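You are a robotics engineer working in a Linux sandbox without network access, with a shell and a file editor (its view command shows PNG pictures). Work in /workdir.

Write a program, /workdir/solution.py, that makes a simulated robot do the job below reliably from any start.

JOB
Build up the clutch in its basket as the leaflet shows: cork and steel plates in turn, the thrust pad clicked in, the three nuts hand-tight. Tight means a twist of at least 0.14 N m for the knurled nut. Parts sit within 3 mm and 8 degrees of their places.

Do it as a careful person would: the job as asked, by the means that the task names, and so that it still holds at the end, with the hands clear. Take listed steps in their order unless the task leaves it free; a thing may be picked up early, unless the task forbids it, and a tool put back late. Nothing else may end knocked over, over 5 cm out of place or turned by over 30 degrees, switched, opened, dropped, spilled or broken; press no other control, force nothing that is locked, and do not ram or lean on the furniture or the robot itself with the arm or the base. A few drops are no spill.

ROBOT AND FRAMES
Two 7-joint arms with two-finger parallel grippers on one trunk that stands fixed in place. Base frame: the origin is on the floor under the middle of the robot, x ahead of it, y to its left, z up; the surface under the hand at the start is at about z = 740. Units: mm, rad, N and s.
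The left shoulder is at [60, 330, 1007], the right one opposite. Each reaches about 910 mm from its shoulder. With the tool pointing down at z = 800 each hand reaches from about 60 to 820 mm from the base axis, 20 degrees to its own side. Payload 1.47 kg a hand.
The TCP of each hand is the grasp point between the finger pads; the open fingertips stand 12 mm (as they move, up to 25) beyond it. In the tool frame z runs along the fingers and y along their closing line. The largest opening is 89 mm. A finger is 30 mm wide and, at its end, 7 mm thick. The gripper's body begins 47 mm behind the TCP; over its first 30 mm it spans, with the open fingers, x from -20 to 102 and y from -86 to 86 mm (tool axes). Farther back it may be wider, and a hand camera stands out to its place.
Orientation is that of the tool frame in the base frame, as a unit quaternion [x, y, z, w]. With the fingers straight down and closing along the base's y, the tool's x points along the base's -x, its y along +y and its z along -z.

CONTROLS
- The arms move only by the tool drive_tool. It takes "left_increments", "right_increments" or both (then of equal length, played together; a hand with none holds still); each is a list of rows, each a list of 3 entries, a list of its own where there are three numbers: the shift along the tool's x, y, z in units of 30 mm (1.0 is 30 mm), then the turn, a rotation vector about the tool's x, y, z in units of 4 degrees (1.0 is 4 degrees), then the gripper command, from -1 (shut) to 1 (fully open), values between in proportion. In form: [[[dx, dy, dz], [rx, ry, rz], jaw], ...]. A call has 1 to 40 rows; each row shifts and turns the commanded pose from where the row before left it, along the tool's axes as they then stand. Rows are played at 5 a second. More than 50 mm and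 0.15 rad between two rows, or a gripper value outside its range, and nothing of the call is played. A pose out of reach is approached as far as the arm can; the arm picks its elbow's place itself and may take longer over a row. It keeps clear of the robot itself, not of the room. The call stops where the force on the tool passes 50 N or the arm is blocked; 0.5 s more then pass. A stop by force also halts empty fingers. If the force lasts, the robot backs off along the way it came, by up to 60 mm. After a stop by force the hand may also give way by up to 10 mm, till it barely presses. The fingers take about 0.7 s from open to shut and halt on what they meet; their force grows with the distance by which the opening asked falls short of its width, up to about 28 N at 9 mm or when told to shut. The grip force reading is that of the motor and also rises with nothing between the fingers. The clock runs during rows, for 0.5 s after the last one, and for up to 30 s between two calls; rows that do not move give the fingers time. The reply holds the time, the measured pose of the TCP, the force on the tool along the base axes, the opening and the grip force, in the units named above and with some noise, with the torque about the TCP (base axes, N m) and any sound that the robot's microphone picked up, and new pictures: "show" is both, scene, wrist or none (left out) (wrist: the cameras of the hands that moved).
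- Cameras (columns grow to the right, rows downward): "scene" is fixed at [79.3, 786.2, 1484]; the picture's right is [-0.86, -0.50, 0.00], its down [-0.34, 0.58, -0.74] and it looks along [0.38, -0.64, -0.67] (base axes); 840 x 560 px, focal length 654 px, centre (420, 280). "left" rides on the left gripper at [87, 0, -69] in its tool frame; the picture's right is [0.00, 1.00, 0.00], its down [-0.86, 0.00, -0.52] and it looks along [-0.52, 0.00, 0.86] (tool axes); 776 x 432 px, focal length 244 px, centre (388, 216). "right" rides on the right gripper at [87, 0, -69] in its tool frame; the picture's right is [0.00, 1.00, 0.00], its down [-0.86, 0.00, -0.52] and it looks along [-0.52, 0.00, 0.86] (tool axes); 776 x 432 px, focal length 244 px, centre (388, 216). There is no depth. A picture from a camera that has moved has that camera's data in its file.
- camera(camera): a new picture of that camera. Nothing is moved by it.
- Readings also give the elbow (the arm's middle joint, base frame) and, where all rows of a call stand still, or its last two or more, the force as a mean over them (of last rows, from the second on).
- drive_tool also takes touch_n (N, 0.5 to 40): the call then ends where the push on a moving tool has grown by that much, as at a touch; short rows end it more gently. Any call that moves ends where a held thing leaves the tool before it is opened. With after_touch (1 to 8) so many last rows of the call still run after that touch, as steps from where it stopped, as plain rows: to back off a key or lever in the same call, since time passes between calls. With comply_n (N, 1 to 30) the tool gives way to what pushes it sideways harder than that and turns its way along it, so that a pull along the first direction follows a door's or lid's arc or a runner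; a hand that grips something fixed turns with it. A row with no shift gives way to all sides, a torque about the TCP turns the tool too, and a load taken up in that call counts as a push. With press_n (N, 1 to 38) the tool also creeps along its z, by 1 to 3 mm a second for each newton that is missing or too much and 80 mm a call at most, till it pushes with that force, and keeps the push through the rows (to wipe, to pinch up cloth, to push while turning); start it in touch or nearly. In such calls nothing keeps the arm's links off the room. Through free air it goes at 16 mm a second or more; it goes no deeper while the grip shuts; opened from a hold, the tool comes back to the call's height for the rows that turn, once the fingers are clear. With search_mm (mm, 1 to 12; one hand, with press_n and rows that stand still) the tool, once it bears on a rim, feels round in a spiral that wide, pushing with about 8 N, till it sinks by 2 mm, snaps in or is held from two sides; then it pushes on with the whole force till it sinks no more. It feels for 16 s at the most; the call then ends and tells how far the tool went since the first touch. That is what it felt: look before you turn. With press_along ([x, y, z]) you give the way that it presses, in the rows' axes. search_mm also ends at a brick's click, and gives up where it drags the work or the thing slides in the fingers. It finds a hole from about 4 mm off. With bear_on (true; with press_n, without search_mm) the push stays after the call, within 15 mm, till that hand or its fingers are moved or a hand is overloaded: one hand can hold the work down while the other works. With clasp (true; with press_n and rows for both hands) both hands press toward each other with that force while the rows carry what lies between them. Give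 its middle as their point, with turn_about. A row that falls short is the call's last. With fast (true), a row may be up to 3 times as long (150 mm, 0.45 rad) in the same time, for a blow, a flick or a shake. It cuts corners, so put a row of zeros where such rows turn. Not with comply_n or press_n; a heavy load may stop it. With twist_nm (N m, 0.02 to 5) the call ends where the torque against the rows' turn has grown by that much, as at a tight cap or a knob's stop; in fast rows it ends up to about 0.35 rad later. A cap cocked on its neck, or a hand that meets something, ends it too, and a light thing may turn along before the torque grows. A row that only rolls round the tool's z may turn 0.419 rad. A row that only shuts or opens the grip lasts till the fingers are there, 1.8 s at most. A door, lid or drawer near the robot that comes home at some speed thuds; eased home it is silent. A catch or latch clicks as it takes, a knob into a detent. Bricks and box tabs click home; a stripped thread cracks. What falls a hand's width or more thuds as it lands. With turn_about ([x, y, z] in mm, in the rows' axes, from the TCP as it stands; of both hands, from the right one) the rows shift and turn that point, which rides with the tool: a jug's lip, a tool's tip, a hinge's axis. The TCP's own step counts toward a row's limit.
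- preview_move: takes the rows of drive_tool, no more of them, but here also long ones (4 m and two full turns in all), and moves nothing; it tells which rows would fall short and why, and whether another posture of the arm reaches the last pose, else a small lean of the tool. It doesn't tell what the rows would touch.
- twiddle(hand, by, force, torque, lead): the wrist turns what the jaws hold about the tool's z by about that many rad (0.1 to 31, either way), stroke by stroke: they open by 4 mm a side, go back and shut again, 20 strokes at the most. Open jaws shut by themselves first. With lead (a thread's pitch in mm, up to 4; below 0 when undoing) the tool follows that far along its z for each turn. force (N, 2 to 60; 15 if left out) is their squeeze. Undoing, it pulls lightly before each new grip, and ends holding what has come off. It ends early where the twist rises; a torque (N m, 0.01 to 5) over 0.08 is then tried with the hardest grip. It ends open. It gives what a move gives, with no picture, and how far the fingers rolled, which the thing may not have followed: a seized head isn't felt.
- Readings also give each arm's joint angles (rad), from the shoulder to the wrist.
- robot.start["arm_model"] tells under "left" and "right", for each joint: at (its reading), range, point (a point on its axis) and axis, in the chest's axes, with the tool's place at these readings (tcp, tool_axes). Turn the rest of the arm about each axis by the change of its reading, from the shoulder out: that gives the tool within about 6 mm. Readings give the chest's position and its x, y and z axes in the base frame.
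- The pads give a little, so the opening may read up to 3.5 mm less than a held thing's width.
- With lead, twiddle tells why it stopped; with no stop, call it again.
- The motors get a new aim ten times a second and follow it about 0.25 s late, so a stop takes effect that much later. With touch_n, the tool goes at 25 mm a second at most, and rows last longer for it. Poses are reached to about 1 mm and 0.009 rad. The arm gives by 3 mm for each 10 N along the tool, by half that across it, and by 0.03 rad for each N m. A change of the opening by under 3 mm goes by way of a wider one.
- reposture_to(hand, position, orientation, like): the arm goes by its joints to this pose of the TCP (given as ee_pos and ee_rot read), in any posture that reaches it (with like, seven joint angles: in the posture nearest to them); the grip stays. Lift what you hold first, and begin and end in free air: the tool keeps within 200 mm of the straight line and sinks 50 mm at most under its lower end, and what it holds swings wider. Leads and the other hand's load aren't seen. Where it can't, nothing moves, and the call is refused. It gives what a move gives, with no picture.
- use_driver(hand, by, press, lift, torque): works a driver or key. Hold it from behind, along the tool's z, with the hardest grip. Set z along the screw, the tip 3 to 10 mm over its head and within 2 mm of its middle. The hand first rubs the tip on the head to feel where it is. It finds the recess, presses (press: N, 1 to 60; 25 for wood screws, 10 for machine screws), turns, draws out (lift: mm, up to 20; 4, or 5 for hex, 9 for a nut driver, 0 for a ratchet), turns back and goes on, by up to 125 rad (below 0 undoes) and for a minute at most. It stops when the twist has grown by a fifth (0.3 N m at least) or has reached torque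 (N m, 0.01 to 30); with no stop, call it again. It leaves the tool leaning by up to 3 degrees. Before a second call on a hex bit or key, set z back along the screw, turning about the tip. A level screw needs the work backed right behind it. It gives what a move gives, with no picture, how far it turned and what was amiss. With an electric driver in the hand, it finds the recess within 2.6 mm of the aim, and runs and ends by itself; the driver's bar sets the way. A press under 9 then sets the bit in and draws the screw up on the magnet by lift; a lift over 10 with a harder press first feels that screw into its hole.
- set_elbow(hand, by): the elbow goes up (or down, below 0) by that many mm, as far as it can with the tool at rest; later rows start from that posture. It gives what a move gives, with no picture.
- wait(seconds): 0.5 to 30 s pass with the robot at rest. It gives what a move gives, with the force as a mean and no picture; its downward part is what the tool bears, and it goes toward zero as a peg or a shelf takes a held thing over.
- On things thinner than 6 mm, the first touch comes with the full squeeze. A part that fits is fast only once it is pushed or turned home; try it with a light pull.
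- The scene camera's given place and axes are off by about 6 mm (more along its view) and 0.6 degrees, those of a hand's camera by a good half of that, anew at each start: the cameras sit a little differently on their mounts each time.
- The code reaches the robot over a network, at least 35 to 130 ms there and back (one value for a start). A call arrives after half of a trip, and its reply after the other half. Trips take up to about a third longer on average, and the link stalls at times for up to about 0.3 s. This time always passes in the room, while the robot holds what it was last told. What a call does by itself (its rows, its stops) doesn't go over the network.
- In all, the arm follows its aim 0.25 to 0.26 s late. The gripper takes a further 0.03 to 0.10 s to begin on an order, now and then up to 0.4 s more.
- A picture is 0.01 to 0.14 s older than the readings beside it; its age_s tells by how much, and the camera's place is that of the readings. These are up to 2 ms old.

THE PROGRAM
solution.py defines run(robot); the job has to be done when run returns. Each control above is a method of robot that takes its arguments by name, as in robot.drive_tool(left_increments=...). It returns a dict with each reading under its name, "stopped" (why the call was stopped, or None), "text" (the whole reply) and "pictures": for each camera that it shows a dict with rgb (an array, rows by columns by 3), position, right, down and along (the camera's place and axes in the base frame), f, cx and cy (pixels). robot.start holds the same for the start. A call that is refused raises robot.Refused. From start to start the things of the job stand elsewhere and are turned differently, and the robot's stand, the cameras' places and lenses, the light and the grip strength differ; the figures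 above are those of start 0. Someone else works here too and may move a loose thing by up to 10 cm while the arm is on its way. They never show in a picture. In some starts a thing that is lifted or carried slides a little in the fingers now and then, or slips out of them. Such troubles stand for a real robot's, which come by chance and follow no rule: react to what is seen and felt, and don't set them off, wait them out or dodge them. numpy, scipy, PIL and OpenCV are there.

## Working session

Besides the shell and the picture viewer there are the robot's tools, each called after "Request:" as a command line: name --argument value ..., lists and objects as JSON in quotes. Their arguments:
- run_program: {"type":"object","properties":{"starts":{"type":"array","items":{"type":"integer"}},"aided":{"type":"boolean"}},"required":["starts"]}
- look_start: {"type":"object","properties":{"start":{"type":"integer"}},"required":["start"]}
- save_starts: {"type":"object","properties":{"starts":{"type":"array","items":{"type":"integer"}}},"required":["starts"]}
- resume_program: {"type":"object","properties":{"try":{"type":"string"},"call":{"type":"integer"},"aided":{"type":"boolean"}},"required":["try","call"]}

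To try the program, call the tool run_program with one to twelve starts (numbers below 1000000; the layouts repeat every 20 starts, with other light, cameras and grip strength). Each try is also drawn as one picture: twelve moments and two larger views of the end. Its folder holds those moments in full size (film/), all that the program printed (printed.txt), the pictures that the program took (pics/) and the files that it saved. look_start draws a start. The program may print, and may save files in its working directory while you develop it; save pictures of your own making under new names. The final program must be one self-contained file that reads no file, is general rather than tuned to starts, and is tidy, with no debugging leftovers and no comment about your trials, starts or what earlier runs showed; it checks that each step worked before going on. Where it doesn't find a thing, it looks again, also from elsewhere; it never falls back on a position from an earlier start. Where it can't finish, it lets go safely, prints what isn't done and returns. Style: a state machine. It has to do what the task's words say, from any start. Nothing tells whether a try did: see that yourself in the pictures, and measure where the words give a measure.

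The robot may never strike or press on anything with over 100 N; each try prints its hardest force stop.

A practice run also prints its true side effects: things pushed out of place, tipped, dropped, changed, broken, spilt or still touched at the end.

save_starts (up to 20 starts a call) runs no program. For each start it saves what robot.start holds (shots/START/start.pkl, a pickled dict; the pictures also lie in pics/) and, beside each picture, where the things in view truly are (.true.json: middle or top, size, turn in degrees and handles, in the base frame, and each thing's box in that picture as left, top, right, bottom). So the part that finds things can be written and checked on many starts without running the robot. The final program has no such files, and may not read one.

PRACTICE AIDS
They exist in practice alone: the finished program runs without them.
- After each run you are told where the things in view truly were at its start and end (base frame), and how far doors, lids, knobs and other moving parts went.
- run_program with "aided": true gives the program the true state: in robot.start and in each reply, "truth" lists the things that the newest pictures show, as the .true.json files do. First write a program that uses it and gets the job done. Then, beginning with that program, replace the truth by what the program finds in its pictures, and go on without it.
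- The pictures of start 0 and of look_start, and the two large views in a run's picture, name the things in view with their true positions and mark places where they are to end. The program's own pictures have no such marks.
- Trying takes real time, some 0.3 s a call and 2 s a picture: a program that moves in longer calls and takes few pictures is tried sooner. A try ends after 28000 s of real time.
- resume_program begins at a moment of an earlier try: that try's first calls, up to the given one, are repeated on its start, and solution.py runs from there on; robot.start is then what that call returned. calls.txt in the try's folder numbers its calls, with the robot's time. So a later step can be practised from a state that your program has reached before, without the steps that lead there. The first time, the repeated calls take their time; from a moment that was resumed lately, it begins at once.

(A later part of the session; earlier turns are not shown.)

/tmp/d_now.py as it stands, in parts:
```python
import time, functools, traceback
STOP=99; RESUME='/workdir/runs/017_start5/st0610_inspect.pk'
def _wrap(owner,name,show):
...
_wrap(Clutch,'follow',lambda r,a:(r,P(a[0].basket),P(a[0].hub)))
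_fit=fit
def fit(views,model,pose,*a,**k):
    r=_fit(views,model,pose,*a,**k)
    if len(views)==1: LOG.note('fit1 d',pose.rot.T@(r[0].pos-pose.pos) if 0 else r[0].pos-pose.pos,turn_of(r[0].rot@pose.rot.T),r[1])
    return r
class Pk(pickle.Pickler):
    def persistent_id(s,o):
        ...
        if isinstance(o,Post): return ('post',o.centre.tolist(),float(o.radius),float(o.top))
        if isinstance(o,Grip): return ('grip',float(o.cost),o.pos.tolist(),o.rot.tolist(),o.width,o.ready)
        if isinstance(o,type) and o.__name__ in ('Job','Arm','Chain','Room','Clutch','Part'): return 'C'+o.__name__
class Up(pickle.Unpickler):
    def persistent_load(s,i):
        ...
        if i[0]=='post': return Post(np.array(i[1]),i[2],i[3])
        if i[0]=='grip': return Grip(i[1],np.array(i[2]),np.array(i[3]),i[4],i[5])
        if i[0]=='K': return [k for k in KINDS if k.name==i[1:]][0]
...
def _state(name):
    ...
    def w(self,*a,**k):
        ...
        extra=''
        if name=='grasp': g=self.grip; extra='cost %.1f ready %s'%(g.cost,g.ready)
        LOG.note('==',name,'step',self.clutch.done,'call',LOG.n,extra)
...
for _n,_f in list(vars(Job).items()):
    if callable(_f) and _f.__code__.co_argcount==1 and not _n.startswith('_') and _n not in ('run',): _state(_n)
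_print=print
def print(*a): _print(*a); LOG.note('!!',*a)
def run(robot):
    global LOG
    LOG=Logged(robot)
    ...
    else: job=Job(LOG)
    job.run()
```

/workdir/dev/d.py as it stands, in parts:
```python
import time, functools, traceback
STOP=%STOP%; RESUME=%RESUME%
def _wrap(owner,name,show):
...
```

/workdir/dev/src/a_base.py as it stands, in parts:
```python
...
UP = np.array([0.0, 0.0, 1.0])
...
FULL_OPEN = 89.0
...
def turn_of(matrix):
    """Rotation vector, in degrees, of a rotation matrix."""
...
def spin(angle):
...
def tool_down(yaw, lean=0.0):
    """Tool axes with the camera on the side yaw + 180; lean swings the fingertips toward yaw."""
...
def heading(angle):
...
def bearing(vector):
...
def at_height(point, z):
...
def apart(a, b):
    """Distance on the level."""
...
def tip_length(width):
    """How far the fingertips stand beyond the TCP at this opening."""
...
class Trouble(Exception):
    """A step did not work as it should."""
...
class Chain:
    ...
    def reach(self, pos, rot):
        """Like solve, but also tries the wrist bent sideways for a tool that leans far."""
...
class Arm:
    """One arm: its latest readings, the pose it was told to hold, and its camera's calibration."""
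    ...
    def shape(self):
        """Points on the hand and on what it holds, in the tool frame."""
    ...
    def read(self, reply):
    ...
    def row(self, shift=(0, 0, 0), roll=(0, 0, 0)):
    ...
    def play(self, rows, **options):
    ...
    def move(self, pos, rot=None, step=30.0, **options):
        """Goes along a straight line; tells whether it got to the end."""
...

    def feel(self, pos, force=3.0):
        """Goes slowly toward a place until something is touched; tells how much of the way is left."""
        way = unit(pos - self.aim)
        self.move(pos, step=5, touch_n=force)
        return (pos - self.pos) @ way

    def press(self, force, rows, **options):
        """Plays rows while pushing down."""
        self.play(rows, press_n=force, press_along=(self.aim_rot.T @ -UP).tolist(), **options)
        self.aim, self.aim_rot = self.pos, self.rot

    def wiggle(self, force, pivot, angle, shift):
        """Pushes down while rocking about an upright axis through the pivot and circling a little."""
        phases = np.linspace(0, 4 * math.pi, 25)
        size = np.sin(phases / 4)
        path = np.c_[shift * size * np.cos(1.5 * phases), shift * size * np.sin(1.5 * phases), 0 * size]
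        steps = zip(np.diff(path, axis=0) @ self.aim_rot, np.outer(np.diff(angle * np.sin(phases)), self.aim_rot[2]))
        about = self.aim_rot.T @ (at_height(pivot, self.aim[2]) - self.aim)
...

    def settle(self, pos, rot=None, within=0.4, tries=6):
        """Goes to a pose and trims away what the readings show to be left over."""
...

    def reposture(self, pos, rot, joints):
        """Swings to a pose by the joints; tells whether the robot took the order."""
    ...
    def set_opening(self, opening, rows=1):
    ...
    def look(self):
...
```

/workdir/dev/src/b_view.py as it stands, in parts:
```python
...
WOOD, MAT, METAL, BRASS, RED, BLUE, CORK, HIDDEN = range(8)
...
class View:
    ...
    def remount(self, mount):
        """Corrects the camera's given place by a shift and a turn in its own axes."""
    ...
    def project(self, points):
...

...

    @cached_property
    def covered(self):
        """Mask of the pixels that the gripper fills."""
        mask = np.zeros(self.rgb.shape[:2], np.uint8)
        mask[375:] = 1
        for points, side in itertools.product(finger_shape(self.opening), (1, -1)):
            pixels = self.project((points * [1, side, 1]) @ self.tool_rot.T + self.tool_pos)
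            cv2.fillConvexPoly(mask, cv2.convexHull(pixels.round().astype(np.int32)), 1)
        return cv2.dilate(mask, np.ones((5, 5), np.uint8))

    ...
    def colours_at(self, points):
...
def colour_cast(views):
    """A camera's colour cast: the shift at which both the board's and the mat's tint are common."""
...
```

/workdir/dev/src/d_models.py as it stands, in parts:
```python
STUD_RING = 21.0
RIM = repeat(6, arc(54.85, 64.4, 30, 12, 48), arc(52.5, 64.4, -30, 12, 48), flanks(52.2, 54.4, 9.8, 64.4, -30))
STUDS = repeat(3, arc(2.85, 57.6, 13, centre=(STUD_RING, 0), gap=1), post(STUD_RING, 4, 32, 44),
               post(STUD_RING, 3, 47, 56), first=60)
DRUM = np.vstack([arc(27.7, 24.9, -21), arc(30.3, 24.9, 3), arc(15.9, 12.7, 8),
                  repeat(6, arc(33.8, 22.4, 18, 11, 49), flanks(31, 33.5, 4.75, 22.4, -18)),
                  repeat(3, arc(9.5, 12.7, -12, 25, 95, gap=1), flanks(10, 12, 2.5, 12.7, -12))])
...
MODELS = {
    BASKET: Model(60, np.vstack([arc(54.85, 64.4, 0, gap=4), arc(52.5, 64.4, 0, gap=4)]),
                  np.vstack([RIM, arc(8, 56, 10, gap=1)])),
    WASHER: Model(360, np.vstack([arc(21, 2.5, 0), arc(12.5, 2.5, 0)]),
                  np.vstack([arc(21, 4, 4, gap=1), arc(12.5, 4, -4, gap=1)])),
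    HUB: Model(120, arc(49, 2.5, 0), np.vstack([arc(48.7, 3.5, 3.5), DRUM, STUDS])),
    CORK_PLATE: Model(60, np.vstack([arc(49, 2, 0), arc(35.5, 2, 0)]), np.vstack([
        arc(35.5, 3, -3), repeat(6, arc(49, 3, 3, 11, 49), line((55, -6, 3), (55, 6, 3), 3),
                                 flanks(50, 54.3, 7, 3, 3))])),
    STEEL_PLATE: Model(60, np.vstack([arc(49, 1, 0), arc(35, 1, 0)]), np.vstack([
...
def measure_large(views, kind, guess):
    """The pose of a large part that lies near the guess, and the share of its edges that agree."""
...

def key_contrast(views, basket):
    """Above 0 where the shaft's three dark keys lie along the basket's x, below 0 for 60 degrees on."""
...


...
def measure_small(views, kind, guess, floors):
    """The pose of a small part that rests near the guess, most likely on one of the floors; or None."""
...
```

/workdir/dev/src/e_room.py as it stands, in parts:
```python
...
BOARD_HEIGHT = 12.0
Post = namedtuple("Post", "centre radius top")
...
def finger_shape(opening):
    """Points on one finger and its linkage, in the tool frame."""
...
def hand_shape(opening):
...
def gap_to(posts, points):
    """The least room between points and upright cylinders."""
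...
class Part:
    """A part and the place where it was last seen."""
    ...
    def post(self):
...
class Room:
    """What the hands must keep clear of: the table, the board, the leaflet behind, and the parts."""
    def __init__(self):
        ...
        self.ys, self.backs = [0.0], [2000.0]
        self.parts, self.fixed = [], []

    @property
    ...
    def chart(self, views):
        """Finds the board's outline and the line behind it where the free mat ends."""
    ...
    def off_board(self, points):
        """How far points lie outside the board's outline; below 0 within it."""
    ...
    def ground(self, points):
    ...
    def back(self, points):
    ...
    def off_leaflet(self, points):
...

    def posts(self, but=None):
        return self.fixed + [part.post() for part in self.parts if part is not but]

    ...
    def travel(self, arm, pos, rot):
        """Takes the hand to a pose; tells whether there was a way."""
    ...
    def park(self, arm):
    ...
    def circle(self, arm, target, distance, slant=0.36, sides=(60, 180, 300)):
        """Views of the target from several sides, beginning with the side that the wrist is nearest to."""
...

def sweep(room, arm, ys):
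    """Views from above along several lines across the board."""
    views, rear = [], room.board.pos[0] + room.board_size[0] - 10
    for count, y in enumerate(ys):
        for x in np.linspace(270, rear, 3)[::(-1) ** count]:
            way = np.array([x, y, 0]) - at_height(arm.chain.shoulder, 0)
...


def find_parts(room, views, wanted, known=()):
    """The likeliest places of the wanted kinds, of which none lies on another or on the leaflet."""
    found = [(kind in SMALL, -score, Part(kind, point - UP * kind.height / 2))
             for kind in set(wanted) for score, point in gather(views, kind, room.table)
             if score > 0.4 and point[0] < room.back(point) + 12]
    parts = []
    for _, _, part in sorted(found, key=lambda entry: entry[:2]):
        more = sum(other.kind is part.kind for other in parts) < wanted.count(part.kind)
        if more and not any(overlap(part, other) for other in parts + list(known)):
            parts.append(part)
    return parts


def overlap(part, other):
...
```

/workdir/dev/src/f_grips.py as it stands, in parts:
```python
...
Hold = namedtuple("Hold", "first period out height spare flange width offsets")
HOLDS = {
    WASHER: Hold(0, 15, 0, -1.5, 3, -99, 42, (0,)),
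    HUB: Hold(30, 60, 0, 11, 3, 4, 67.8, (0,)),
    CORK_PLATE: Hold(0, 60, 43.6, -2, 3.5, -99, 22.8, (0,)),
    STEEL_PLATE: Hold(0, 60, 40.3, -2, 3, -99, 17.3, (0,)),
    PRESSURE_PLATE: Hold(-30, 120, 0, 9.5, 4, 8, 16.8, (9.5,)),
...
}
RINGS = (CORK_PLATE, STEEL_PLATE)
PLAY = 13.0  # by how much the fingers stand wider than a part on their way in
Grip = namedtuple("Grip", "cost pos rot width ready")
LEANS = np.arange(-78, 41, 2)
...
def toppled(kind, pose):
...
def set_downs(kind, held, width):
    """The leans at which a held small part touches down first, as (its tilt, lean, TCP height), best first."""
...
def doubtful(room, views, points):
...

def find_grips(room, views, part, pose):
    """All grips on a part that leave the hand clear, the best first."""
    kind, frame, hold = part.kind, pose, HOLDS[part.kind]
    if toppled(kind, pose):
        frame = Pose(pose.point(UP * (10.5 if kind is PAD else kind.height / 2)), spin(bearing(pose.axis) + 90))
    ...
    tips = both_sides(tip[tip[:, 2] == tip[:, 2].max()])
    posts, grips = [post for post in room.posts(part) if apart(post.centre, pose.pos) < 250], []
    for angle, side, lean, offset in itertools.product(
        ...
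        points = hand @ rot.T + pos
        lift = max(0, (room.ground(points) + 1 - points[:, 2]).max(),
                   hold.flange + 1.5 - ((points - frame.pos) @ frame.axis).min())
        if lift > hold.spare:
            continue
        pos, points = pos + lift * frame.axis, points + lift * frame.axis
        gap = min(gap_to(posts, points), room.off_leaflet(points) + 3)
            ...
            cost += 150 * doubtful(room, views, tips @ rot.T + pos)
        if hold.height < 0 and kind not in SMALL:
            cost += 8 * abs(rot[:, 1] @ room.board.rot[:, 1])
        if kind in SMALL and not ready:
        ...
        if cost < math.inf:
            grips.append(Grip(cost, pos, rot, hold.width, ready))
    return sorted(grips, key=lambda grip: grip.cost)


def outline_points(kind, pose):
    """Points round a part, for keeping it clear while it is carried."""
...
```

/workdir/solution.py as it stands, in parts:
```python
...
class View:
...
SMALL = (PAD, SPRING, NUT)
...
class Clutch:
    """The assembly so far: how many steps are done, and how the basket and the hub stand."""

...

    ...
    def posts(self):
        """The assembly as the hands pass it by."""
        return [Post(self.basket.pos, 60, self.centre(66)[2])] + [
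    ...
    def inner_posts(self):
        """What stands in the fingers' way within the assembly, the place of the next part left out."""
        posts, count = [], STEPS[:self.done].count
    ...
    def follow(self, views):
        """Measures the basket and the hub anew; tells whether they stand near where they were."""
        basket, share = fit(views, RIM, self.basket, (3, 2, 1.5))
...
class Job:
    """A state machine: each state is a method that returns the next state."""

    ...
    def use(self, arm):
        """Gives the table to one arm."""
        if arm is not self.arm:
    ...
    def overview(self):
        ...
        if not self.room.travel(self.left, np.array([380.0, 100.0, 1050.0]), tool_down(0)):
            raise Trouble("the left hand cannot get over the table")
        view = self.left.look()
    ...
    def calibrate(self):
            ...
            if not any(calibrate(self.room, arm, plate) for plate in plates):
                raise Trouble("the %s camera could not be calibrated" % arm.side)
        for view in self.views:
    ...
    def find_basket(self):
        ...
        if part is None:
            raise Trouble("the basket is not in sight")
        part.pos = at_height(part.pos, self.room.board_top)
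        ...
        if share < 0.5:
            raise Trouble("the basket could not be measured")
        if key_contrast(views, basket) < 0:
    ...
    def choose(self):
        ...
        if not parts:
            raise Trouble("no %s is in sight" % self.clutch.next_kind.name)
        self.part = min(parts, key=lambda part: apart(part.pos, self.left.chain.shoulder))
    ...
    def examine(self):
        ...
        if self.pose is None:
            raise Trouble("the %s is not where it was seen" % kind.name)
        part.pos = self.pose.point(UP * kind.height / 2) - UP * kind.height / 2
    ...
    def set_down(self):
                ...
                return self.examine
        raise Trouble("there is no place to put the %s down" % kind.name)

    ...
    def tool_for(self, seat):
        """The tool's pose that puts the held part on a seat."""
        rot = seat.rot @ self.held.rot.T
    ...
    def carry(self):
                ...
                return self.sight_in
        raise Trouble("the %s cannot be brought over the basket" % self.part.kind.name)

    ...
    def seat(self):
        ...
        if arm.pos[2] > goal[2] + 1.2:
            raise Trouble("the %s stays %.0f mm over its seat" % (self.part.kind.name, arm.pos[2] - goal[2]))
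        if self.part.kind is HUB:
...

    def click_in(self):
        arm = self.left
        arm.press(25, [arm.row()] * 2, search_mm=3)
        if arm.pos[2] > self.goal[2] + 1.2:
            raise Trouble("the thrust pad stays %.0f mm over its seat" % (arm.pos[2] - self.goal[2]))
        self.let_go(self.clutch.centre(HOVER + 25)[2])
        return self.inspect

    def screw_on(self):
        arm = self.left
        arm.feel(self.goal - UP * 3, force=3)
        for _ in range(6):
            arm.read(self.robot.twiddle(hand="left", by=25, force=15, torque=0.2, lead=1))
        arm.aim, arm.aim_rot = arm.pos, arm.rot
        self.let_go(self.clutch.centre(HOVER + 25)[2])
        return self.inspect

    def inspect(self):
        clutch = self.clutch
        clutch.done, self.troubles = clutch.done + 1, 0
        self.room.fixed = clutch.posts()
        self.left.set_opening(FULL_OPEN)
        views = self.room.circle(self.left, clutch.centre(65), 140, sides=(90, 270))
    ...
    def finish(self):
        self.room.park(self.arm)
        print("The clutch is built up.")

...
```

```bash
cd /workdir/dev; cp -r src src_v1; python3 - <<'E'
import re
def sub(f,a,b,n=1):
    s=open('src/'+f).read(); assert s.count(a)>=1,(f,a); open('src/'+f,'w').write(s.replace(a,b) if n==0 else s.replace(a,b,n))
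sub('a_base.py','''        """Plays rows while pushing down."""
        self.play(rows, press_n=force, press_along=(self.aim_rot.T @ -UP).tolist(), **options)
        self.aim, self.aim_rot = self.pos, self.rot
''','''        """Plays rows while pushing down; tells whether anything snapped home."""
        self.play(rows, press_n=force, press_along=(self.aim_rot.T @ -UP).tolist(), **options)
        snapped = "heard: snap" in self.text
        self.rest()
        return snapped

    def rest(self):
        """Tells the hand to hold the pose that it has."""
        if not self.reposture(self.pos - self.bias, self.rot, self.joints):
            self.aim, self.aim_rot = self.pos, self.rot
''')
sub('a_base.py','def settle(self, pos, rot=None, within=0.4, tries=6):','def settle(self, pos, rot=None, within=0.5, tries=4):')
sub('a_base.py','''        phases = np.linspace(0, 4 * math.pi, 25)
''','''        phases = np.linspace(0, 4 * math.pi, 41 if angle > 8 else 25)
''')
sub('b_view.py','''        mask[375:] = 1
        for points, side in itertools.product(finger_shape(self.opening), (1, -1)):
            pixels = self.project((points * [1, side, 1]) @ self.tool_rot.T + self.tool_pos)
            cv2.fillConvexPoly(mask, cv2.convexHull(pixels.round().astype(np.int32)), 1)
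''','''        mask[375:] = 1
        for points, side in itertools.product(finger_shape(self.opening), (1, -1)):
            self.paint(mask, (points * [1, side, 1]) @ self.tool_rot.T + self.tool_pos, 1)
''')
sub('b_view.py','''    @cached_property
    def covered(self):''','''    def paint(self, image, points, value):
        """Fills the part of an image that the hull of the points takes up."""
        if ((points - self.place) @ self.axes[:, 2]).min() > 5:
            cv2.fillConvexPoly(image, cv2.convexHull(self.project(points).round().astype(np.int32)), value)

    @cached_property
    def covered(self):''')
sub('d_models.py','''        arc(35.5, 3, -3), repeat(6, arc(49, 3, 3, 11, 49), line((55, -6, 3), (55, 6, 3), 3),
                                 flanks(50, 54.3, 7, 3, 3))])),''','''        arc(35.5, 3.8, -3), repeat(6, arc(49, 3.8, 3, 11, 49), line((55, -6, 3.8), (55, 6, 3.8), 3),
                                   flanks(50, 54.3, 7, 3.8, 3))])),''')
sub('e_room.py','''def sweep(room, arm, ys):
    """Views from above along several lines across the board."""
    views, rear = [], room.board.pos[0] + room.board_size[0] - 10
    for count, y in enumerate(ys):
        for x in np.linspace(270, rear, 3)[::(-1) ** count]:''','''def sweep(room, arm, ys, stops):
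    """Views from above along several lines across the board."""
    views, rear = [], room.board.pos[0] + room.board_size[0] - 10
    for count, y in enumerate(ys):
        for x in np.linspace(270, rear, stops)[::(-1) ** count]:''')
sub('e_room.py','''def find_parts(room, views, wanted, known=()):
    """The likeliest places of the wanted kinds, of which none lies on another or on the leaflet."""
    found = [(kind in SMALL, -score, Part(kind, point - UP * kind.height / 2))
             for kind in set(wanted) for score, point in gather(views, kind, room.table)
             if score > 0.4 and point[0] < room.back(point) + 12]
    parts = []
    for _, _, part in sorted(found, key=lambda entry: entry[:2]):
        more = sum(other.kind is part.kind for other in parts) < wanted.count(part.kind)
        if more and not any(overlap(part, other) for other in parts + list(known)):
            parts.append(part)
    return parts
''','''def find_parts(room, views, wanted, least):
    """The likeliest places of the wanted kinds, of which none lies on another or on the leaflet."""
    found = [(score, Part(kind, point - UP * kind.height / 2))
             for kind in KINDS if kind in wanted for score, point in gather(views, kind, room.table)
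             if score > least and point[0] < room.back(point) + 12]
    parts = []
    for _, part in sorted(found, key=lambda pair: (pair[1].kind in SMALL, 0.2 * room.doubt(pair[1]) - pair[0])):
        more = sum(other.kind is part.kind for other in parts) < wanted.count(part.kind)
        if more and not any(overlap(part, other) for other in parts):
            parts.append(part)
    return parts
''')
sub('e_room.py','''        self.parts, self.fixed = [], []
''','''        self.parts, self.fixed, self.failures = [], [], []
''')
sub('e_room.py','''    def posts(self, but=None):''','''    def doubt(self, part):
        """How often a part of this kind could not be taken from this place."""
        return sum(other.kind is part.kind and apart(other.pos, part.pos) < 15 for other in self.failures)

    def posts(self, but=None):''')
sub('f_grips.py','CORK_PLATE: Hold(0, 60, 43.6, -2, 3.5,','CORK_PLATE: Hold(0, 60, 43.6, -2.5, 3.5,')
sub('f_grips.py','''Grip = namedtuple("Grip", "cost pos rot width ready")''','''Grip = namedtuple("Grip", "cost pos rot width ready grounded")''')
sub('f_grips.py','''def find_grips(room, views, part, pose):
    """All grips on a part that leave the hand clear, the best first."""
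    kind, frame, hold = part.kind, pose, HOLDS[part.kind]
''','''def find_grips(room, posts, views, kind, pose):
    """All grips on a part that leave the hand clear, the best first."""
    frame, hold = pose, HOLDS[kind]
''')
sub('f_grips.py','''    posts, grips = [post for post in room.posts(part) if apart''','''    posts, grips = [post for post in posts if apart''')
sub('f_grips.py','''        lift = max(0, (room.ground(points) + 1 - points[:, 2]).max(),
                   hold.flange + 1.5 - ((points - frame.pos) @ frame.axis).min())
        if lift > hold.spare:
            continue
''','''        sunk = (room.ground(points) + 1 - points[:, 2]).max()
        lift = max(0, sunk, hold.flange + 1.5 - ((points - frame.pos) @ frame.axis).min())
        grounded = kind in THIN and sunk > 1
        if lift > hold.spare + grounded:
            continue
''')
sub('f_grips.py','''        if hold.height < 0 and kind not in SMALL:
''','''        if kind in THIN:
''')
sub('f_grips.py','Grip(cost, pos, rot, hold.width, ready)','Grip(cost + 3 * lift * (kind in THIN), pos, rot, hold.width, ready, grounded)')
sub('f_grips.py','''RINGS = (CORK_PLATE, STEEL_PLATE)
''','''RINGS = (CORK_PLATE, STEEL_PLATE)
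THIN = RINGS + (WASHER,)
''')
sub('f_grips.py','''def outline_points(kind, pose):''','''def face_points(kind, pose):
    """Points on the face of a part that shows from above."""
    if toppled(kind, pose):
        return pose.point(arc(4, kind.height * 0.6, 0)[:, :3])
    level = kind.height - 1 if HOLDS[kind].flange < 0 else HOLDS[kind].flange
    return pose.point(arc(0.82 * kind.outer, level, 0, gap=1)[:, :3])


def outline_points(kind, pose):''')
E
cat > src/g_job.py <<'E'


# ---------------------------------------------------------------- the clutch

STEPS = [WASHER, HUB] + [CORK_PLATE, STEEL_PLATE] * 3 + [CORK_PLATE, PRESSURE_PLATE, PAD] + [SPRING] * 3 + [NUT] * 3
# heights over the board: of each step's seat, of the tight spots on the way there, and of the approach
SEATS = [33.6, 37.4, 40.4, 43.2, 45, 47.8, 49.6, 52.4, 54.2, 57, 67.5] + [65] * 3 + [91] * 3
GATES = {WASHER: (50,), HUB: (67, 58), CORK_PLATE: (68,), STEEL_PLATE: (67,), PRESSURE_PLATE: (98, 85),
         PAD: (79.5,), SPRING: (98,), NUT: (98,)}
HOVER = 112.0
NUT_HOME = 84.1
TIGHT = 0.2  # N m
STUD_ENDS = repeat(3, arc(2.85, 57.6, 13, centre=(STUD_RING, 0), gap=0.5), post(STUD_RING, 3, 52, 57), first=60)


class Clutch:
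    """The assembly so far: how many steps are done, and how the basket and the hub stand."""

    def __init__(self):
        self.done = 0
        self.basket = self.hub = None

    @property
    def next_kind(self):
        return STEPS[self.done]

    def count(self, kind):
        return STEPS[:self.done].count(kind)

    def centre(self, height):
        return self.basket.pos + UP * height

    def stud(self, index):
        return self.hub.point(heading(60 + 120 * index) * STUD_RING)

    def posts(self):
        """The assembly as the hands pass it by."""
        return [Post(self.basket.pos, 60, self.centre(66)[2])] + [
            Post(self.basket.pos, 31, self.centre(97)[2])] * (self.done > 0)

    def inner_posts(self):
        """What stands in the fingers' way within the assembly, the place of the next part left out."""
        posts = []
        for index in range(3 * self.count(HUB)):
            if self.next_kind not in (SPRING, NUT) or index != self.count(self.next_kind):
                posts.append(Post(self.stud(index), 9.5 if index < self.count(NUT) else 4, self.centre(96)[2]))
                posts += [Post(self.stud(index), 7, self.centre(85)[2])] * (index < self.count(SPRING))
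        return posts + [Post(self.basket.pos, 8.4, self.centre(82.5)[2])] * self.count(PAD)

    def seat(self, step):
        """The pose in which a step's part fits."""
        kind, place = STEPS[step], self.centre(SEATS[step])
        if kind in (SPRING, NUT):
            place = at_height(self.stud(STEPS[:step].count(kind)), place[2])
        return Pose(place, (self.hub if kind in (STEEL_PLATE, PRESSURE_PLATE) else self.basket).rot)

    def seats(self):
        """All poses in which the next part fits."""
        kind, seat = self.next_kind, self.seat(self.done)
        period = 10 if kind in SMALL + (WASHER,) else MODELS[kind].period
        return [Pose(seat.pos, spin(seat.yaw + angle)) for angle in range(0, 360, period)]

    def shows(self, views, step):
        """Tells whether the colour of a step's part shows on its seat."""
        points = face_points(STEPS[step], self.seat(step))
        return np.any([view.colours_at(points) == STEPS[step].colour for view in views], axis=0).mean() > 0.4

    def has_next(self, views):
        """Tells whether the next part is in; a metal part is known by hiding the coloured one beneath."""
        if self.next_kind.colour != METAL:
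            return self.shows(views, self.done)
        return not self.shows(views, self.done - (3 if self.next_kind is NUT else 1))

    def follow(self, views, done):
        """Measures the basket and the hub anew; tells whether they stand near where they were."""
        basket, share = fit(views, RIM, self.basket, (3, 2, 1.5))
        if share < 0.45 or apart(basket.pos, self.basket.pos) > 3:
            return False
        self.basket = Pose(at_height(basket.pos, self.basket.pos[2]), basket.rot)
        if HUB not in STEPS[:done]:
            return True
        edges = STUD_ENDS if PRESSURE_PLATE in STEPS[:done] else np.vstack([DRUM, STUDS])
        guess = Pose(self.centre(SEATS[1]), (self.hub or self.basket).rot)
        hub, share = fit(views, edges, scan(views, edges, guess, spins(-12, 12.1, 1)), (2, 1.5))
        if share < 0.3 or np.linalg.norm(hub.pos - guess.pos) > 3:
            return False
        self.hub = hub
        return True


# ---------------------------------------------------------------- the job

PATIENCE = 8  # troubles borne within one step
DETOURS = 10  # times that a part may be put down within one step


class Job:
    """A state machine: each state is a method that returns the next state."""

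    def __init__(self, robot):
        self.robot = robot
        self.left, self.right = Arm(robot, "left"), Arm(robot, "right")
        self.room, self.clutch = Room(), Clutch()
        self.arm = self.left
        self.part = self.pose = self.held = self.grip = self.seat_index = None
        self.views, self.stands, self.blocked = [], [], []
        self.troubles = self.detours = 0

    def run(self):
        state = self.overview
        while state:
            try:
                state = state()
            except (Trouble, self.robot.Refused) as trouble:
                print("Trouble:", trouble)
                self.troubles += 1
                state = (self.recover if self.troubles <= PATIENCE
                         else self.give_up if self.troubles <= PATIENCE + 3 else None)
        missing = [kind.name for kind in STEPS[self.clutch.done:]]
        print("Not fitted: " + ", ".join(missing) if missing else "The clutch is built up.")

    def use(self, arm):
        """Gives the table to one arm."""
        if arm is not self.arm:
            self.room.park(self.arm)
        self.arm = arm

    def arm_for(self, pos):
        left, right = (apart(pos, arm.chain.shoulder) for arm in (self.left, self.right))
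        return self.left if (left < 680 and pos[1] > -165) or left < right else self.right

    # ------------------------------------------------------------ getting to know the table

    def overview(self):
        self.room.park(self.right)
        place = np.array([380.0 + 20 * self.troubles, 100.0, 1050.0])
        if not self.room.travel(self.left, place, tool_down(0)):
            raise Trouble("the left hand cannot get over the table")
        view = self.left.look()
        self.left.cast = colour_cast([view])
        self.room.chart([view])
        return self.survey

    def survey(self):
        room, clutch, self.views = self.room, self.clutch, []
        shift, stops = (0, 0, -60, 60)[self.troubles % 4], 3 + (self.troubles > 1)
        for arm, lines in ((self.left, (0, 200, 380)), (self.right, (-190, -390))):
            self.use(arm)
            arm.set_opening(FULL_OPEN)
            self.views += sweep(room, arm, room.board.pos[1] + shift + np.array(lines), stops)
        room.chart(self.views)
        for view, (centre, radius, top) in itertools.product(self.views, room.fixed):
            view.paint(view.colours, centre + np.vstack([arc(radius, z, 0)[:, :3] for z in (20, top - centre[2])]),
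                       HIDDEN)
        wanted = [BASKET] * (clutch.basket is None) + STEPS[clutch.done:]
        room.parts = find_parts(room, self.views, wanted, 0.4 if self.troubles < 2 else 0.25)
        return self.calibrate if clutch.basket is None else self.choose

    def calibrate(self):
        plates = [part for part in self.room.parts if part.kind is STEEL_PLATE]
        plates.sort(key=lambda part: max(apart(part.pos, arm.chain.shoulder) for arm in (self.left, self.right)))
        for arm in (self.right, self.left):
            if not arm.mount.any():
                self.use(arm)
                if not any(calibrate(self.room, arm, plate) for plate in plates):
                    raise Trouble("the %s camera could not be calibrated" % arm.side)
        for view in self.views:
            view.remount(view.arm.mount)
        self.room.chart(self.views)
        return self.find_basket

    def find_basket(self):
        part = next((part for part in self.room.parts if part.kind is BASKET), None)
        if part is None:
            raise Trouble("the basket is not in sight")
        self.use(self.left)
        part.pos = at_height(part.pos, self.room.board_top)
        views = self.room.circle(self.left, part.pos + UP * 55, 145)
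        basket, share = measure_large(views, BASKET, part.pos) if len(views) > 1 else (None, 0)
        if share < 0.5:
            self.room.failures.append(part)
            raise Trouble("the basket could not be measured")
        if key_contrast(views, basket) < 0:
            basket = basket.moved((0, 0, 0, 60))
        self.room.parts.remove(part)
        self.room.table = basket.pos[2] - BOARD_HEIGHT
        self.clutch.basket, self.troubles = basket, 0
        self.room.fixed = self.clutch.posts()
        return self.choose

    # ------------------------------------------------------------ taking a part

    def choose(self):
        if self.clutch.done == len(STEPS):
            return self.withdraw
        parts = [part for part in self.room.parts if part.kind is self.clutch.next_kind]
        if not parts:
            raise Trouble("no %s is in sight" % self.clutch.next_kind.name)
        self.part = min(parts, key=lambda part: (self.room.doubt(part), apart(part.pos, self.left.chain.shoulder)))
        return self.examine

    def fail_part(self, why):
        self.room.failures.append(Part(self.part.kind, self.part.pos))
        raise Trouble("the %s %s" % (self.part.kind.name, why))

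    def examine(self):
        part, kind, doubt = self.part, self.part.kind, self.room.doubt(self.part)
        self.use(self.arm_for(part.pos))
        self.arm.set_opening(FULL_OPEN)
        middle, self.pose, self.blocked = part.pos + UP * kind.height / 2, None, []
        stand = (135, 0.7) if kind in SMALL else (145, 0.36)
        self.views = self.room.circle(self.arm, middle, *stand, sides=(30, 120, 240, 330) if doubt else (60, 180, 300))
        if len(self.views) > 1 and kind in SMALL:
            self.pose = measure_small(self.views, kind, middle, np.array([self.room.table, self.room.board_top]))
        elif len(self.views) > 1:
            pose, share = measure_large(self.views, kind, part.pos)
            self.pose = pose if share > 0.45 else None
        if self.pose is None:
            self.fail_part("is not where it was seen")
        part.pos = self.pose.point(UP * kind.height / 2) - UP * kind.height / 2
        return self.approach

    def approach(self):
        arm, kind = self.arm, self.part.kind
        for grip in find_grips(self.room, self.room.posts(self.part), self.views, kind, self.pose):
            if any(np.linalg.norm(turn_of(rot.T @ grip.rot)) < 25 for rot in self.blocked):
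                continue
            if arm.chain.reach(grip.pos, grip.rot) is None:
                continue
            if any(self.room.travel(arm, grip.pos + UP * rise, grip.rot) for rise in (30, 50, 75, 100)):
                face = face_points(kind, self.pose)
                before = min(doubtful(self.room, [view], face) for view in self.views)
                if doubtful(self.room, [arm.look()], face) < before - 0.35:
                    raise Trouble("the %s has been moved" % kind.name)
                self.grip = grip
                return self.grasp
        self.fail_part("offers no grip within reach")

    def grasp(self):
        arm, grip, kind, above = self.arm, self.grip, self.part.kind, self.arm.aim
        arm.set_opening(grip.width + PLAY)
        near = grip.pos + UP * min(above[2] - grip.pos[2], 8 if kind in THIN else 16)
        if arm.feel(near) < 1.5:
            arm.settle(near, within=1.2)
            arm.feel(grip.pos)
        if arm.pos[2] > grip.pos[2] + 1.5 + HOLDS[kind].spare / 3:
            arm.move(above)
            arm.set_opening(FULL_OPEN)
            self.blocked.append(grip.rot)
            if len(self.blocked) > 2:
                self.fail_part("leaves the fingers no room")
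            return self.approach
        arm.settle(grip.pos, within=0.7, tries=3)
        if grip.grounded:
            arm.feel(grip.pos - UP * 4, force=2)
        arm.set_opening(0, rows=2)
        held = self.pose.within(arm.pos, arm.rot)
        out = math.copysign(HOLDS[kind].out, held.pos[1])
        self.held = Pose(held.pos + (0, out - held.point(UP * kind.height / 2)[1], 0), held.rot)
        if not (self.holding() and arm.move(grip.pos + UP * 8, step=4) and self.holding()):
            arm.feel(grip.pos)
            self.let_go(above[2])
            self.fail_part("did not stay in the fingers")
        arm.load = outline_points(kind, self.held)
        self.room.parts.remove(self.part)
        self.stands.append(Part(kind, self.part.pos))
        arm.move(at_height(above, max(above[2], grip.pos[2] + 40)), step=15)
        self.check_hold()
        return self.carry if grip.ready and arm is self.left else self.set_down

    def holding(self):
        return self.held is not None and -4.5 < self.arm.width - self.grip.width < 2.5

    def check_hold(self):
        if not self.holding():
            raise Trouble("the %s has slipped out of the fingers" % self.part.kind.name)

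    def let_go(self, rise):
        arm = self.arm
        arm.set_opening(self.grip.width + 7, rows=3)
        self.held, arm.load = None, np.zeros((0, 3))
        arm.move(arm.aim + UP * 6, step=3)
        arm.move(at_height(arm.aim, max(rise, arm.aim[2])), step=15)

    # ------------------------------------------------------------ putting it where it can be taken well

    def free_spots(self):
        """Places where the held part can lie: the stands that parts were taken from, the handiest first."""
        room, kind, spots = self.room, self.part.kind, []
        for stand in self.stands:
            raised = stand.kind not in SMALL and 5 < stand.pos[2] - room.board_top < 11
            if kind in SMALL and raised and stand.kind is not WASHER:
                spots.append(at_height(stand.pos, room.board_top))
            elif stand.kind is kind or (raised and stand.kind.outer == kind.outer):
                spots.append(stand.pos + UP * 0)
        spots = [spot for spot in spots if gap_to(room.posts(), spot[None]) > kind.outer + 8]
        return sorted(spots, key=lambda spot: (
            kind in THIN and spot[2] < room.board_top + 5, self.arm_for(spot) is not self.left,
            kind in SMALL and room.off_board(spot) > -40, abs(apart(spot, self.left.chain.shoulder) - 520)))

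    def set_down(self):
        arm, room, kind, held = self.arm, self.room, self.part.kind, self.held
        middle = held.point(UP * kind.height / 2)
        if kind in SMALL:
            turns = [(tool_down(yaw, lean), height) for _, lean, height in set_downs(kind, held, self.grip.width)[::2]
                     for yaw in range(0, 360, 15)]
        else:
            turns = [(spin(yaw) @ held.rot.T, -(held.rot.T @ held.pos)[2]) for yaw in range(0, 360, 15)]
            turns.sort(key=lambda pair: abs(pair[0][1, 1]))
        spots = self.free_spots()
        for group, (rot, height) in itertools.product((spots[:4], spots[4:]), turns):
            for spot in group:
                pos = at_height(spot - rot @ middle, spot[2] + height)
                points = arm.shape() @ rot.T + pos
                if min(gap_to(room.posts(), points), room.off_leaflet(points)) < 8:
                    continue
                if arm.chain.reach(pos, rot) is not None and room.travel(arm, pos + UP * 30, rot):
                    return self.put(spot, pos)
        raise Trouble("there is no place to put the %s down" % kind.name)

    def put(self, spot, pos):
        self.check_hold()
        self.stands = [stand for stand in self.stands if apart(stand.pos, spot) > 1]
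        if self.arm.feel(pos - UP * 5, force=2) > 13:
            raise Trouble("something lies where the %s was to be put down" % self.part.kind.name)
        self.let_go(pos[2] + 45)
        self.part.pos = spot
        self.room.parts.append(self.part)
        self.detours += 1
        return self.examine if self.detours < DETOURS and self.troubles <= PATIENCE else self.withdraw

    # ------------------------------------------------------------ fitting it

    def tool_for(self, seat):
        """The tool's pose that puts the held part on a seat."""
        rot = seat.rot @ self.held.rot.T
        return seat.pos - rot @ self.held.pos, rot

    def carry(self):
        arm, clutch, kind, options = self.left, self.clutch, self.part.kind, []
        fingers = hand_shape(self.grip.width + 4)
        for index, seat in enumerate(clutch.seats()):
            pos, rot = self.tool_for(seat)
            pos = pos + UP * (GATES[kind][0] - SEATS[clutch.done]) * (kind in RINGS)
            joints = arm.chain.reach(pos, rot)
            if joints is not None:
                points = fingers @ rot.T + pos
                gap = min(gap_to(clutch.inner_posts(), points), self.room.off_leaflet(points) - 10, 4)
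                options.append((0.3 * abs(joints[6]) - gap, index, pos, rot))
        for _, self.seat_index, pos, rot in sorted(options, key=lambda option: option[0]):
            above = at_height(pos, clutch.centre(HOVER + 4 * (kind is HUB))[2] - (rot @ self.held.pos)[2])
            if self.room.travel(arm, above, rot):
                return self.sight_in
        raise Trouble("the %s cannot be brought over the basket" % kind.name)

    def sight_in(self):
        arm, kind = self.left, self.part.kind
        self.check_hold()
        view = arm.look()
        if kind in SMALL:
            return self.lower
        guess = self.held.beyond(view.tool_pos, view.tool_rot)
        pose, share = measure_held(view, kind, guess)
        if share < 0.35:
            return self.set_down
        self.held = pose.within(view.tool_pos, view.tool_rot)
        arm.load = outline_points(kind, self.held)
        if pose.tilt > 10:
            return self.set_down
        return self.lower

    def lower(self):
        arm, clutch, kind = self.left, self.clutch, self.part.kind
        pos, rot = self.tool_for(clutch.seats()[self.seat_index])
        arm.settle(at_height(pos, arm.aim[2]), rot, within=1.5)
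        for gate in GATES[kind]:
            near = pos + UP * (gate - SEATS[clutch.done])
            if arm.feel(near) > 1.5:
                break
            arm.settle(near, within=0.8 if kind is CORK_PLATE else 0.5)
        self.check_hold()
        if kind not in RINGS:
            return self.seat
        if arm.pos[2] > near[2] + 4:
            raise Trouble("the %s does not reach the basket" % kind.name)
        self.let_go(clutch.centre(HOVER + 25)[2])
        return self.tamp

    def seat(self):
        arm, clutch, kind = self.left, self.clutch, self.part.kind
        goal, _ = self.tool_for(clutch.seats()[self.seat_index])
        ways = (lambda: arm.feel(goal - UP * 2.5, force=4),
                lambda: arm.feel(goal - UP * 2.5, force=6),
                lambda: arm.press(10, [arm.row()] * 2, search_mm=3),
                lambda: arm.wiggle(8, clutch.seat(clutch.done).pos, 6, 1))
        if kind is PAD:
            ways = (lambda: arm.press(25, [arm.row()] * 2, search_mm=3), lambda: arm.press(32, [arm.row()] * 10))
        for way in ways:
            way()
            self.check_hold()
            if arm.pos[2] < goal[2] + (0.6 if kind is PAD else 1.5):
                break
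        else:
            raise Trouble("the %s stays %.0f mm over its seat" % (kind.name, arm.pos[2] - goal[2]))
        if kind is NUT:
            return self.screw_on
        if kind is HUB:
            clutch.hub = self.held.beyond(arm.pos, arm.rot)
        self.let_go(clutch.centre(HOVER + 25)[2])
        return self.inspect

    def tamp(self):
        """Presses a plate home with both fingertips, turning it to and fro if it hangs."""
        arm, clutch, kind = self.left, self.clutch, self.clutch.next_kind
        arm.opening = 28 if kind is WASHER else 72
        face = max(HOLDS[kind].flange, kind.height * (kind in THIN))
        goal = clutch.centre(SEATS[clutch.done] + face + tip_length(arm.opening))
        arm.settle(at_height(goal, arm.aim[2]), tool_down(bearing(-arm.aim_rot[:, 0])), within=1.2)
        arm.feel(goal - UP * 2, force=4)
        for angle in (4, 12, 32, None):
            if arm.pos[2] < goal[2] + 1.5:
                break
            if angle is None:
                raise Trouble("the %s stays %.0f mm over its seat" % (kind.name, arm.pos[2] - goal[2]))
            arm.wiggle(5, goal, angle, 1.5)
        arm.move(clutch.centre(HOVER + 25), step=15)
        return self.inspect

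    def screw_on(self):
        arm, seat = self.left, self.clutch.seat(self.clutch.done)
        lowest = self.clutch.centre(NUT_HOME + HOLDS[NUT].height - 0.5 + tip_length(19))[2]
        self.held, arm.load, stops = None, np.zeros((0, 3)), 0
        for _ in range(8):
            arm.read(self.robot.twiddle(hand="left", by=25, force=15, torque=TIGHT, lead=1))
            stops = stops + 1 if "rose to the torque" in arm.text else 0
            arm.opening = arm.width
            arm.rest()
            if stops == 2:
                self.let_go(self.clutch.centre(HOVER + 25)[2])
                return self.inspect
            arm.settle(at_height(seat.pos, max(arm.pos[2], lowest)), tool_down(bearing(-arm.rot[:, 0])), tries=2)
        raise Trouble("the nut does not come tight")

    def inspect(self):
        clutch = self.clutch
        self.left.set_opening(FULL_OPEN)
        views = self.room.circle(self.left, clutch.centre(65), 140, sides=(90, 270))
        if len(views) < 2 or not clutch.follow(views, clutch.done + 1):
            raise Trouble("the clutch does not stand as it should")
        if not clutch.has_next(views):
            raise Trouble("the %s is not on its seat" % clutch.next_kind.name)
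        clutch.done += 1
        self.troubles = self.detours = 0
        self.room.fixed = clutch.posts()
        return self.choose

    # ------------------------------------------------------------ when something has gone wrong

    def rise(self):
        arm = self.arm
        arm.rest()
        if not self.holding():
            arm.set_opening(max(arm.opening, arm.width + 7))
            self.held, arm.load = None, np.zeros((0, 3))
        arm.move(at_height(arm.aim, max(arm.aim[2], self.room.board_top + HOVER + 30)), step=15)

    def recover(self):
        self.rise()
        if self.holding():
            return self.carry if self.troubles % 2 and self.grip.ready and self.arm is self.left else self.set_down
        if self.clutch.done == len(STEPS):
            return self.withdraw
        if self.clutch.basket is None:
            return self.survey if self.room.board_size.any() else self.overview
        near = self.arm is self.left and apart(self.left.pos, self.clutch.basket.pos) < 110
        return self.search_clutch if near else self.survey

    def search_clutch(self):
        clutch, kind = self.clutch, self.clutch.next_kind
        self.left.set_opening(FULL_OPEN)
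        self.views = self.room.circle(self.left, clutch.centre(65), 140)
        if len(self.views) > 1 and clutch.has_next(self.views):
            return self.inspect if kind in SMALL else self.tamp
        return self.survey

    def give_up(self):
        self.rise()
        return self.set_down if self.holding() else self.withdraw

    def withdraw(self):
        self.room.park(self.arm)


def run(robot):
    Job(robot).run()
E
python3 - <<'E'
s=open('/workdir/dev/src/d_models.py').read()
s=s.replace('''def key_contrast(views, basket):''','''def measure_held(view, kind, guess):
    """The pose of a large part in the fingers, where it may have slid; and the share of its edges that agree."""
    model = MODELS[kind]
    loose, _ = fit([view], model.outline, guess, (14, 7, 4), tipping=True)
    starts = (guess, scan([view], model.edges, loose, spins(-15, 15.1)))
    fits = [fit([view], model.edges, start, (4, 2, 1.5), tipping=True) for start in starts]
    return fits[fits[1][1] > fits[0][1] + 0.05]


def key_contrast(views, basket):''')
open('/workdir/dev/src/d_models.py','w').write(s)
s=open('/workdir/dev/d.py').read()
s=s.replace('''_fit=fit
def fit(views,model,pose,*a,**k):
    r=_fit(views,model,pose,*a,**k)
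    if len(views)==1: LOG.note('fit1 d',pose.rot.T@(r[0].pos-pose.pos) if 0 else r[0].pos-pose.pos,turn_of(r[0].rot@pose.rot.T),r[1])
    return r
''','''_wrap(globals(),'measure_held',lambda r,a:(a[1].name,(r[0].pos-a[2].pos)@a[0].tool_rot,turn_of(r[0].rot@a[2].rot.T)@a[0].tool_rot,r[1]))
START=int(os.getcwd().split('start')[-1]) if 'start' in os.getcwd() else -1
_so=Arm.set_opening
def _so2(self,opening,rows=1):
    _so(self,opening,rows)
    if opening==0: LOG.note('grasp-pic'); self.look()
Arm.set_opening=_so2
''')
s=s.replace("o.rot.tolist(),o.width,o.ready)","o.rot.tolist(),o.width,bool(o.ready),bool(o.grounded))").replace("i[4],i[5])","i[4],i[5],i[6])")
s=s.replace("and _n not in ('run',)","and _n not in ('run','holding','check_hold','free_spots','rise')")
s=s.replace("extra='cost %.1f ready %s'%(g.cost,g.ready)","extra='cost %.1f ready %s grounded %s'%(g.cost,g.ready,g.grounded)")
s=s.replace("    job.run()\n","    try: job.run()\n    except Exception: LOG.note('!! CRASH',traceback.format_exc()); raise\n")
s=s.replace("def run(robot):","%EXTRA%\ndef run(robot):")
open('/workdir/dev/d.py','w').write(s)
E
cat > dm.sh <<'E'
#!/bin/bash
# dm.sh [stop step] [resume state file] [extra dev file]
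cd /workdir/dev; python3 - "$@" <<'P'
import sys,glob
a=sys.argv[1:]+['']*3
R=repr(sorted(glob.glob('/workdir/runs/'+a[1]))[0]) if a[1] else 'None'
open('/tmp/d_now.py','w').write(open('d.py').read().replace('%STOP%',a[0] or '99').replace('%RESUME%',R).replace('%EXTRA%',open(a[2]).read() if a[2] else '')); print(R)
P
./mk.sh /tmp/d_now.py
E
cat ../runs/018_start5/printed.txt; grep -n "getcwd\|runs/" ../runs/01[2-4]*/solution.py | head -3; python3 -m pyflakes src/*.py 2>&1 | head -3
```

```text
The clutch is built up.
python3.13: No module named pyflakes
```

```bash
cd /workdir/dev; cat > ed.py <<'E'
def sub(f,a,b,n=1):
    f=f if '/' in f or f in('d.py','dbg.py') else 'src/'+f
    s=open(f).read(); assert s.count(a)>=1,(f,a); open(f,'w').write(s.replace(a,b) if n==0 else s.replace(a,b,n))
def between(f,a,b,new):
    """replace from a up to (not including) b"""
    f='src/'+f; s=open(f).read(); i=s.index(a); j=s.index(b,i+1); open(f,'w').write(s[:i]+new+s[j:])
E
python3 - <<'E'
from ed import *
between('a_base.py','    def feel(','    def press(','''    def feel(self, pos, force=3.0):
        """Goes slowly down to a place until something is touched; tells how high over it the hand stays."""
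        self.move(pos, step=5, touch_n=force)
        return self.pos[2] - pos[2]

''')
between('a_base.py','        phases = np.linspace','        steps = zip','''        share = np.linspace(0, 1, 41)
        phases, size = 2 * math.pi * share * (2 if angle < 15 else 1), shift * np.sin(math.pi * share)
        path = np.c_[size * np.cos(6 * math.pi * share), size * np.sin(6 * math.pi * share), 0 * size]
''')
g='g_job.py'
sub(g,'''        self.stands.append(Part(kind, self.part.pos))
''','''        level = self.pose.pos[2] if self.pose.tilt < 4 else self.room.ground(self.part.pos)
        self.stands.append(Part(kind, at_height(self.part.pos, level)))
''')
sub(g,'spots.append(stand.pos + UP * 0)','spots.append(stand.pos)')
sub(g,'''                    return self.put(spot, pos)
''','''                    self.part.pos, self.goal = spot, pos
                    return self.put
''')
between(g,'    def put(','        self.room.parts.append(self.part)','''    def put(self):
        self.check_hold()
        self.arm.feel(self.goal - UP * 5, force=2)
        self.let_go(self.goal[2] + 45)
''')
sub(g,'self.grip = self.seat_index = None','self.grip = self.goal = self.seat_index = None')
sub(g,'HOVER + 4 * (kind is HUB)','HOVER')
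sub(g,'''        if kind not in RINGS:
            return self.seat
''','''        if kind not in RINGS:
            self.goal = pos
            return self.click_in if kind is PAD else self.seat
''')
between(g,'    def seat(self):\n        arm, clutch, kind','        if kind is NUT:\n            return self.screw_on','''    def seat(self):
        arm, clutch, kind, goal = self.left, self.clutch, self.part.kind, self.goal
        for way in (lambda: arm.feel(goal - UP * 2.5, force=4),
                    lambda: arm.feel(goal - UP * 2.5, force=6),
                    lambda: arm.press(10, [arm.row()] * 2, search_mm=3),
                    lambda: arm.wiggle(8, clutch.seat(clutch.done).pos, 6, 1)):
            way()
            self.check_hold()
            if arm.pos[2] < goal[2] + 1.5:
                break
        else:
            raise Trouble("the %s stays %.0f mm over its seat" % (kind.name, arm.pos[2] - goal[2]))
''')
sub(g,'''    def screw_on(self):''','''    def click_in(self):
        arm = self.left
        snapped = arm.press(25, [arm.row()] * 2, search_mm=3)
        self.check_hold()
        if not snapped and arm.pos[2] > self.goal[2] + 3:
            raise Trouble("the thrust pad does not find its hole")
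        self.let_go(self.clutch.centre(HOVER + 25)[2])
        return self.inspect if snapped else self.press_pad

    def press_pad(self):
        """Pushes on the pad's head with the fingers shut."""
        arm, clutch = self.left, self.clutch
        goal = clutch.centre(SEATS[clutch.done] + PAD.height + tip_length(0))
        arm.set_opening(0)
        arm.settle(at_height(goal, arm.aim[2]), tool_down(bearing(-arm.aim_rot[:, 0])))
        arm.feel(goal - UP * 2)
        if not arm.press(34, [arm.row()] * 15) and arm.pos[2] > goal[2] + 1:
            raise Trouble("the thrust pad does not click in")
        arm.move(clutch.centre(HOVER + 25), step=15)
        return self.inspect

    def screw_on(self):''')
sub(g,'''            return self.inspect if kind in SMALL else self.tamp
''','''            return {PAD: self.press_pad, SPRING: self.inspect, NUT: self.inspect}.get(kind, self.tamp)
''')
sub('d.py',"START=int(os.getcwd().split('start')[-1]) if 'start' in os.getcwd() else -1","import re\n_m=re.search(r'start(\\d+)',os.getcwd()); START=int(_m[1]) if _m else -1")
E
cat > xb.py <<'E'
if START==5:
    STOP=4
    _carry=Job.carry; _fs=Job.free_spots; N={}
    def carry(self):
        k=self.part.kind
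        if k in THIN:
            N[k]=N.get(k,0)+1
            v=self.left.look(); measure_held(v,k,self.held.beyond(v.tool_pos,v.tool_rot))
            if N[k]<=3: return self.set_down
        return _carry(self)
    def free_spots(self):
        if self.part.kind is WASHER: return [np.array([450,560,self.room.table])]
        return [s.pos for s in self.stands if s.kind is HUB]
    Job.carry=carry; Job.free_spots=free_spots
E
./dm.sh 99 '' xb.py; cat > lint.py <<'E'
import ast,sys,builtins,symtable
src=open('/workdir/solution.py').read()
top=symtable.symtable(src,'s','exec'); G={s.get_name() for s in top.get_symbols() if s.is_assigned() or s.is_imported() or s.is_namespace()}|set(dir(builtins))
used=set()
def walk(t):
    for s in t.get_symbols():
        if s.is_referenced(): used.add(s.get_name())
        if s.is_global() and s.is_referenced() and s.get_name() not in G: print('undefined',s.get_name(),'in',t.get_name())
        if t.get_type()=='function' and s.is_local() and not s.is_referenced() and not s.is_parameter() and s.get_name()!='_' and not any(c.lookup(s.get_name()) for c in t.get_children() if s.get_name() in c.get_identifiers()): print('unused',s.get_name(),'in',t.get_name())
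    for c in t.get_children(): walk(c)
walk(top)
print('unused globals',G-used-set(dir(builtins)))
T=ast.parse(src); defs={n.name for n in ast.walk(T) if isinstance(n,ast.FunctionDef)}; at={n.attr for n in ast.walk(T) if isinstance(n,ast.Attribute)}
print('unused methods',defs-at-used)
st={n.attr for n in ast.walk(T) if isinstance(n,ast.Attribute) and isinstance(n.ctx,ast.Store)}
print('undefined self.',{n.attr for n in ast.walk(T) if isinstance(n,ast.Attribute) and isinstance(n.value,ast.Name) and n.value.id in('self','arm','room','clutch','view')}-st-defs)
print('long',[i+1 for i,l in enumerate(src.split('\n')) if len(l)>120][:20])
E
python3 lint.py
```

```text
None
unused tint in colours
unused rows in repeat
unused own in outline_images
unused key in key_contrast
unused first in key_contrast
unused across in extent
unused frame in grazing_planes
unused narrow in fit_outline
unused seat in seats
unused points in shows
unused radius in survey
undefined LOG in w
undefined LOG in _so2
undefined LOG in persistent_id
undefined LOG in persistent_load
undefined LOG in w
undefined LOG in print
undefined LOG in run
unused globals {'run', 'time', '_fs'}
unused methods {'persistent_load', 'persistent_id', '__getattr__', '__init__'}
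undefined self. set()
long [1561, 1572, 1574, 1575, 1576, 1580, 1602, 1617, 1641]
```

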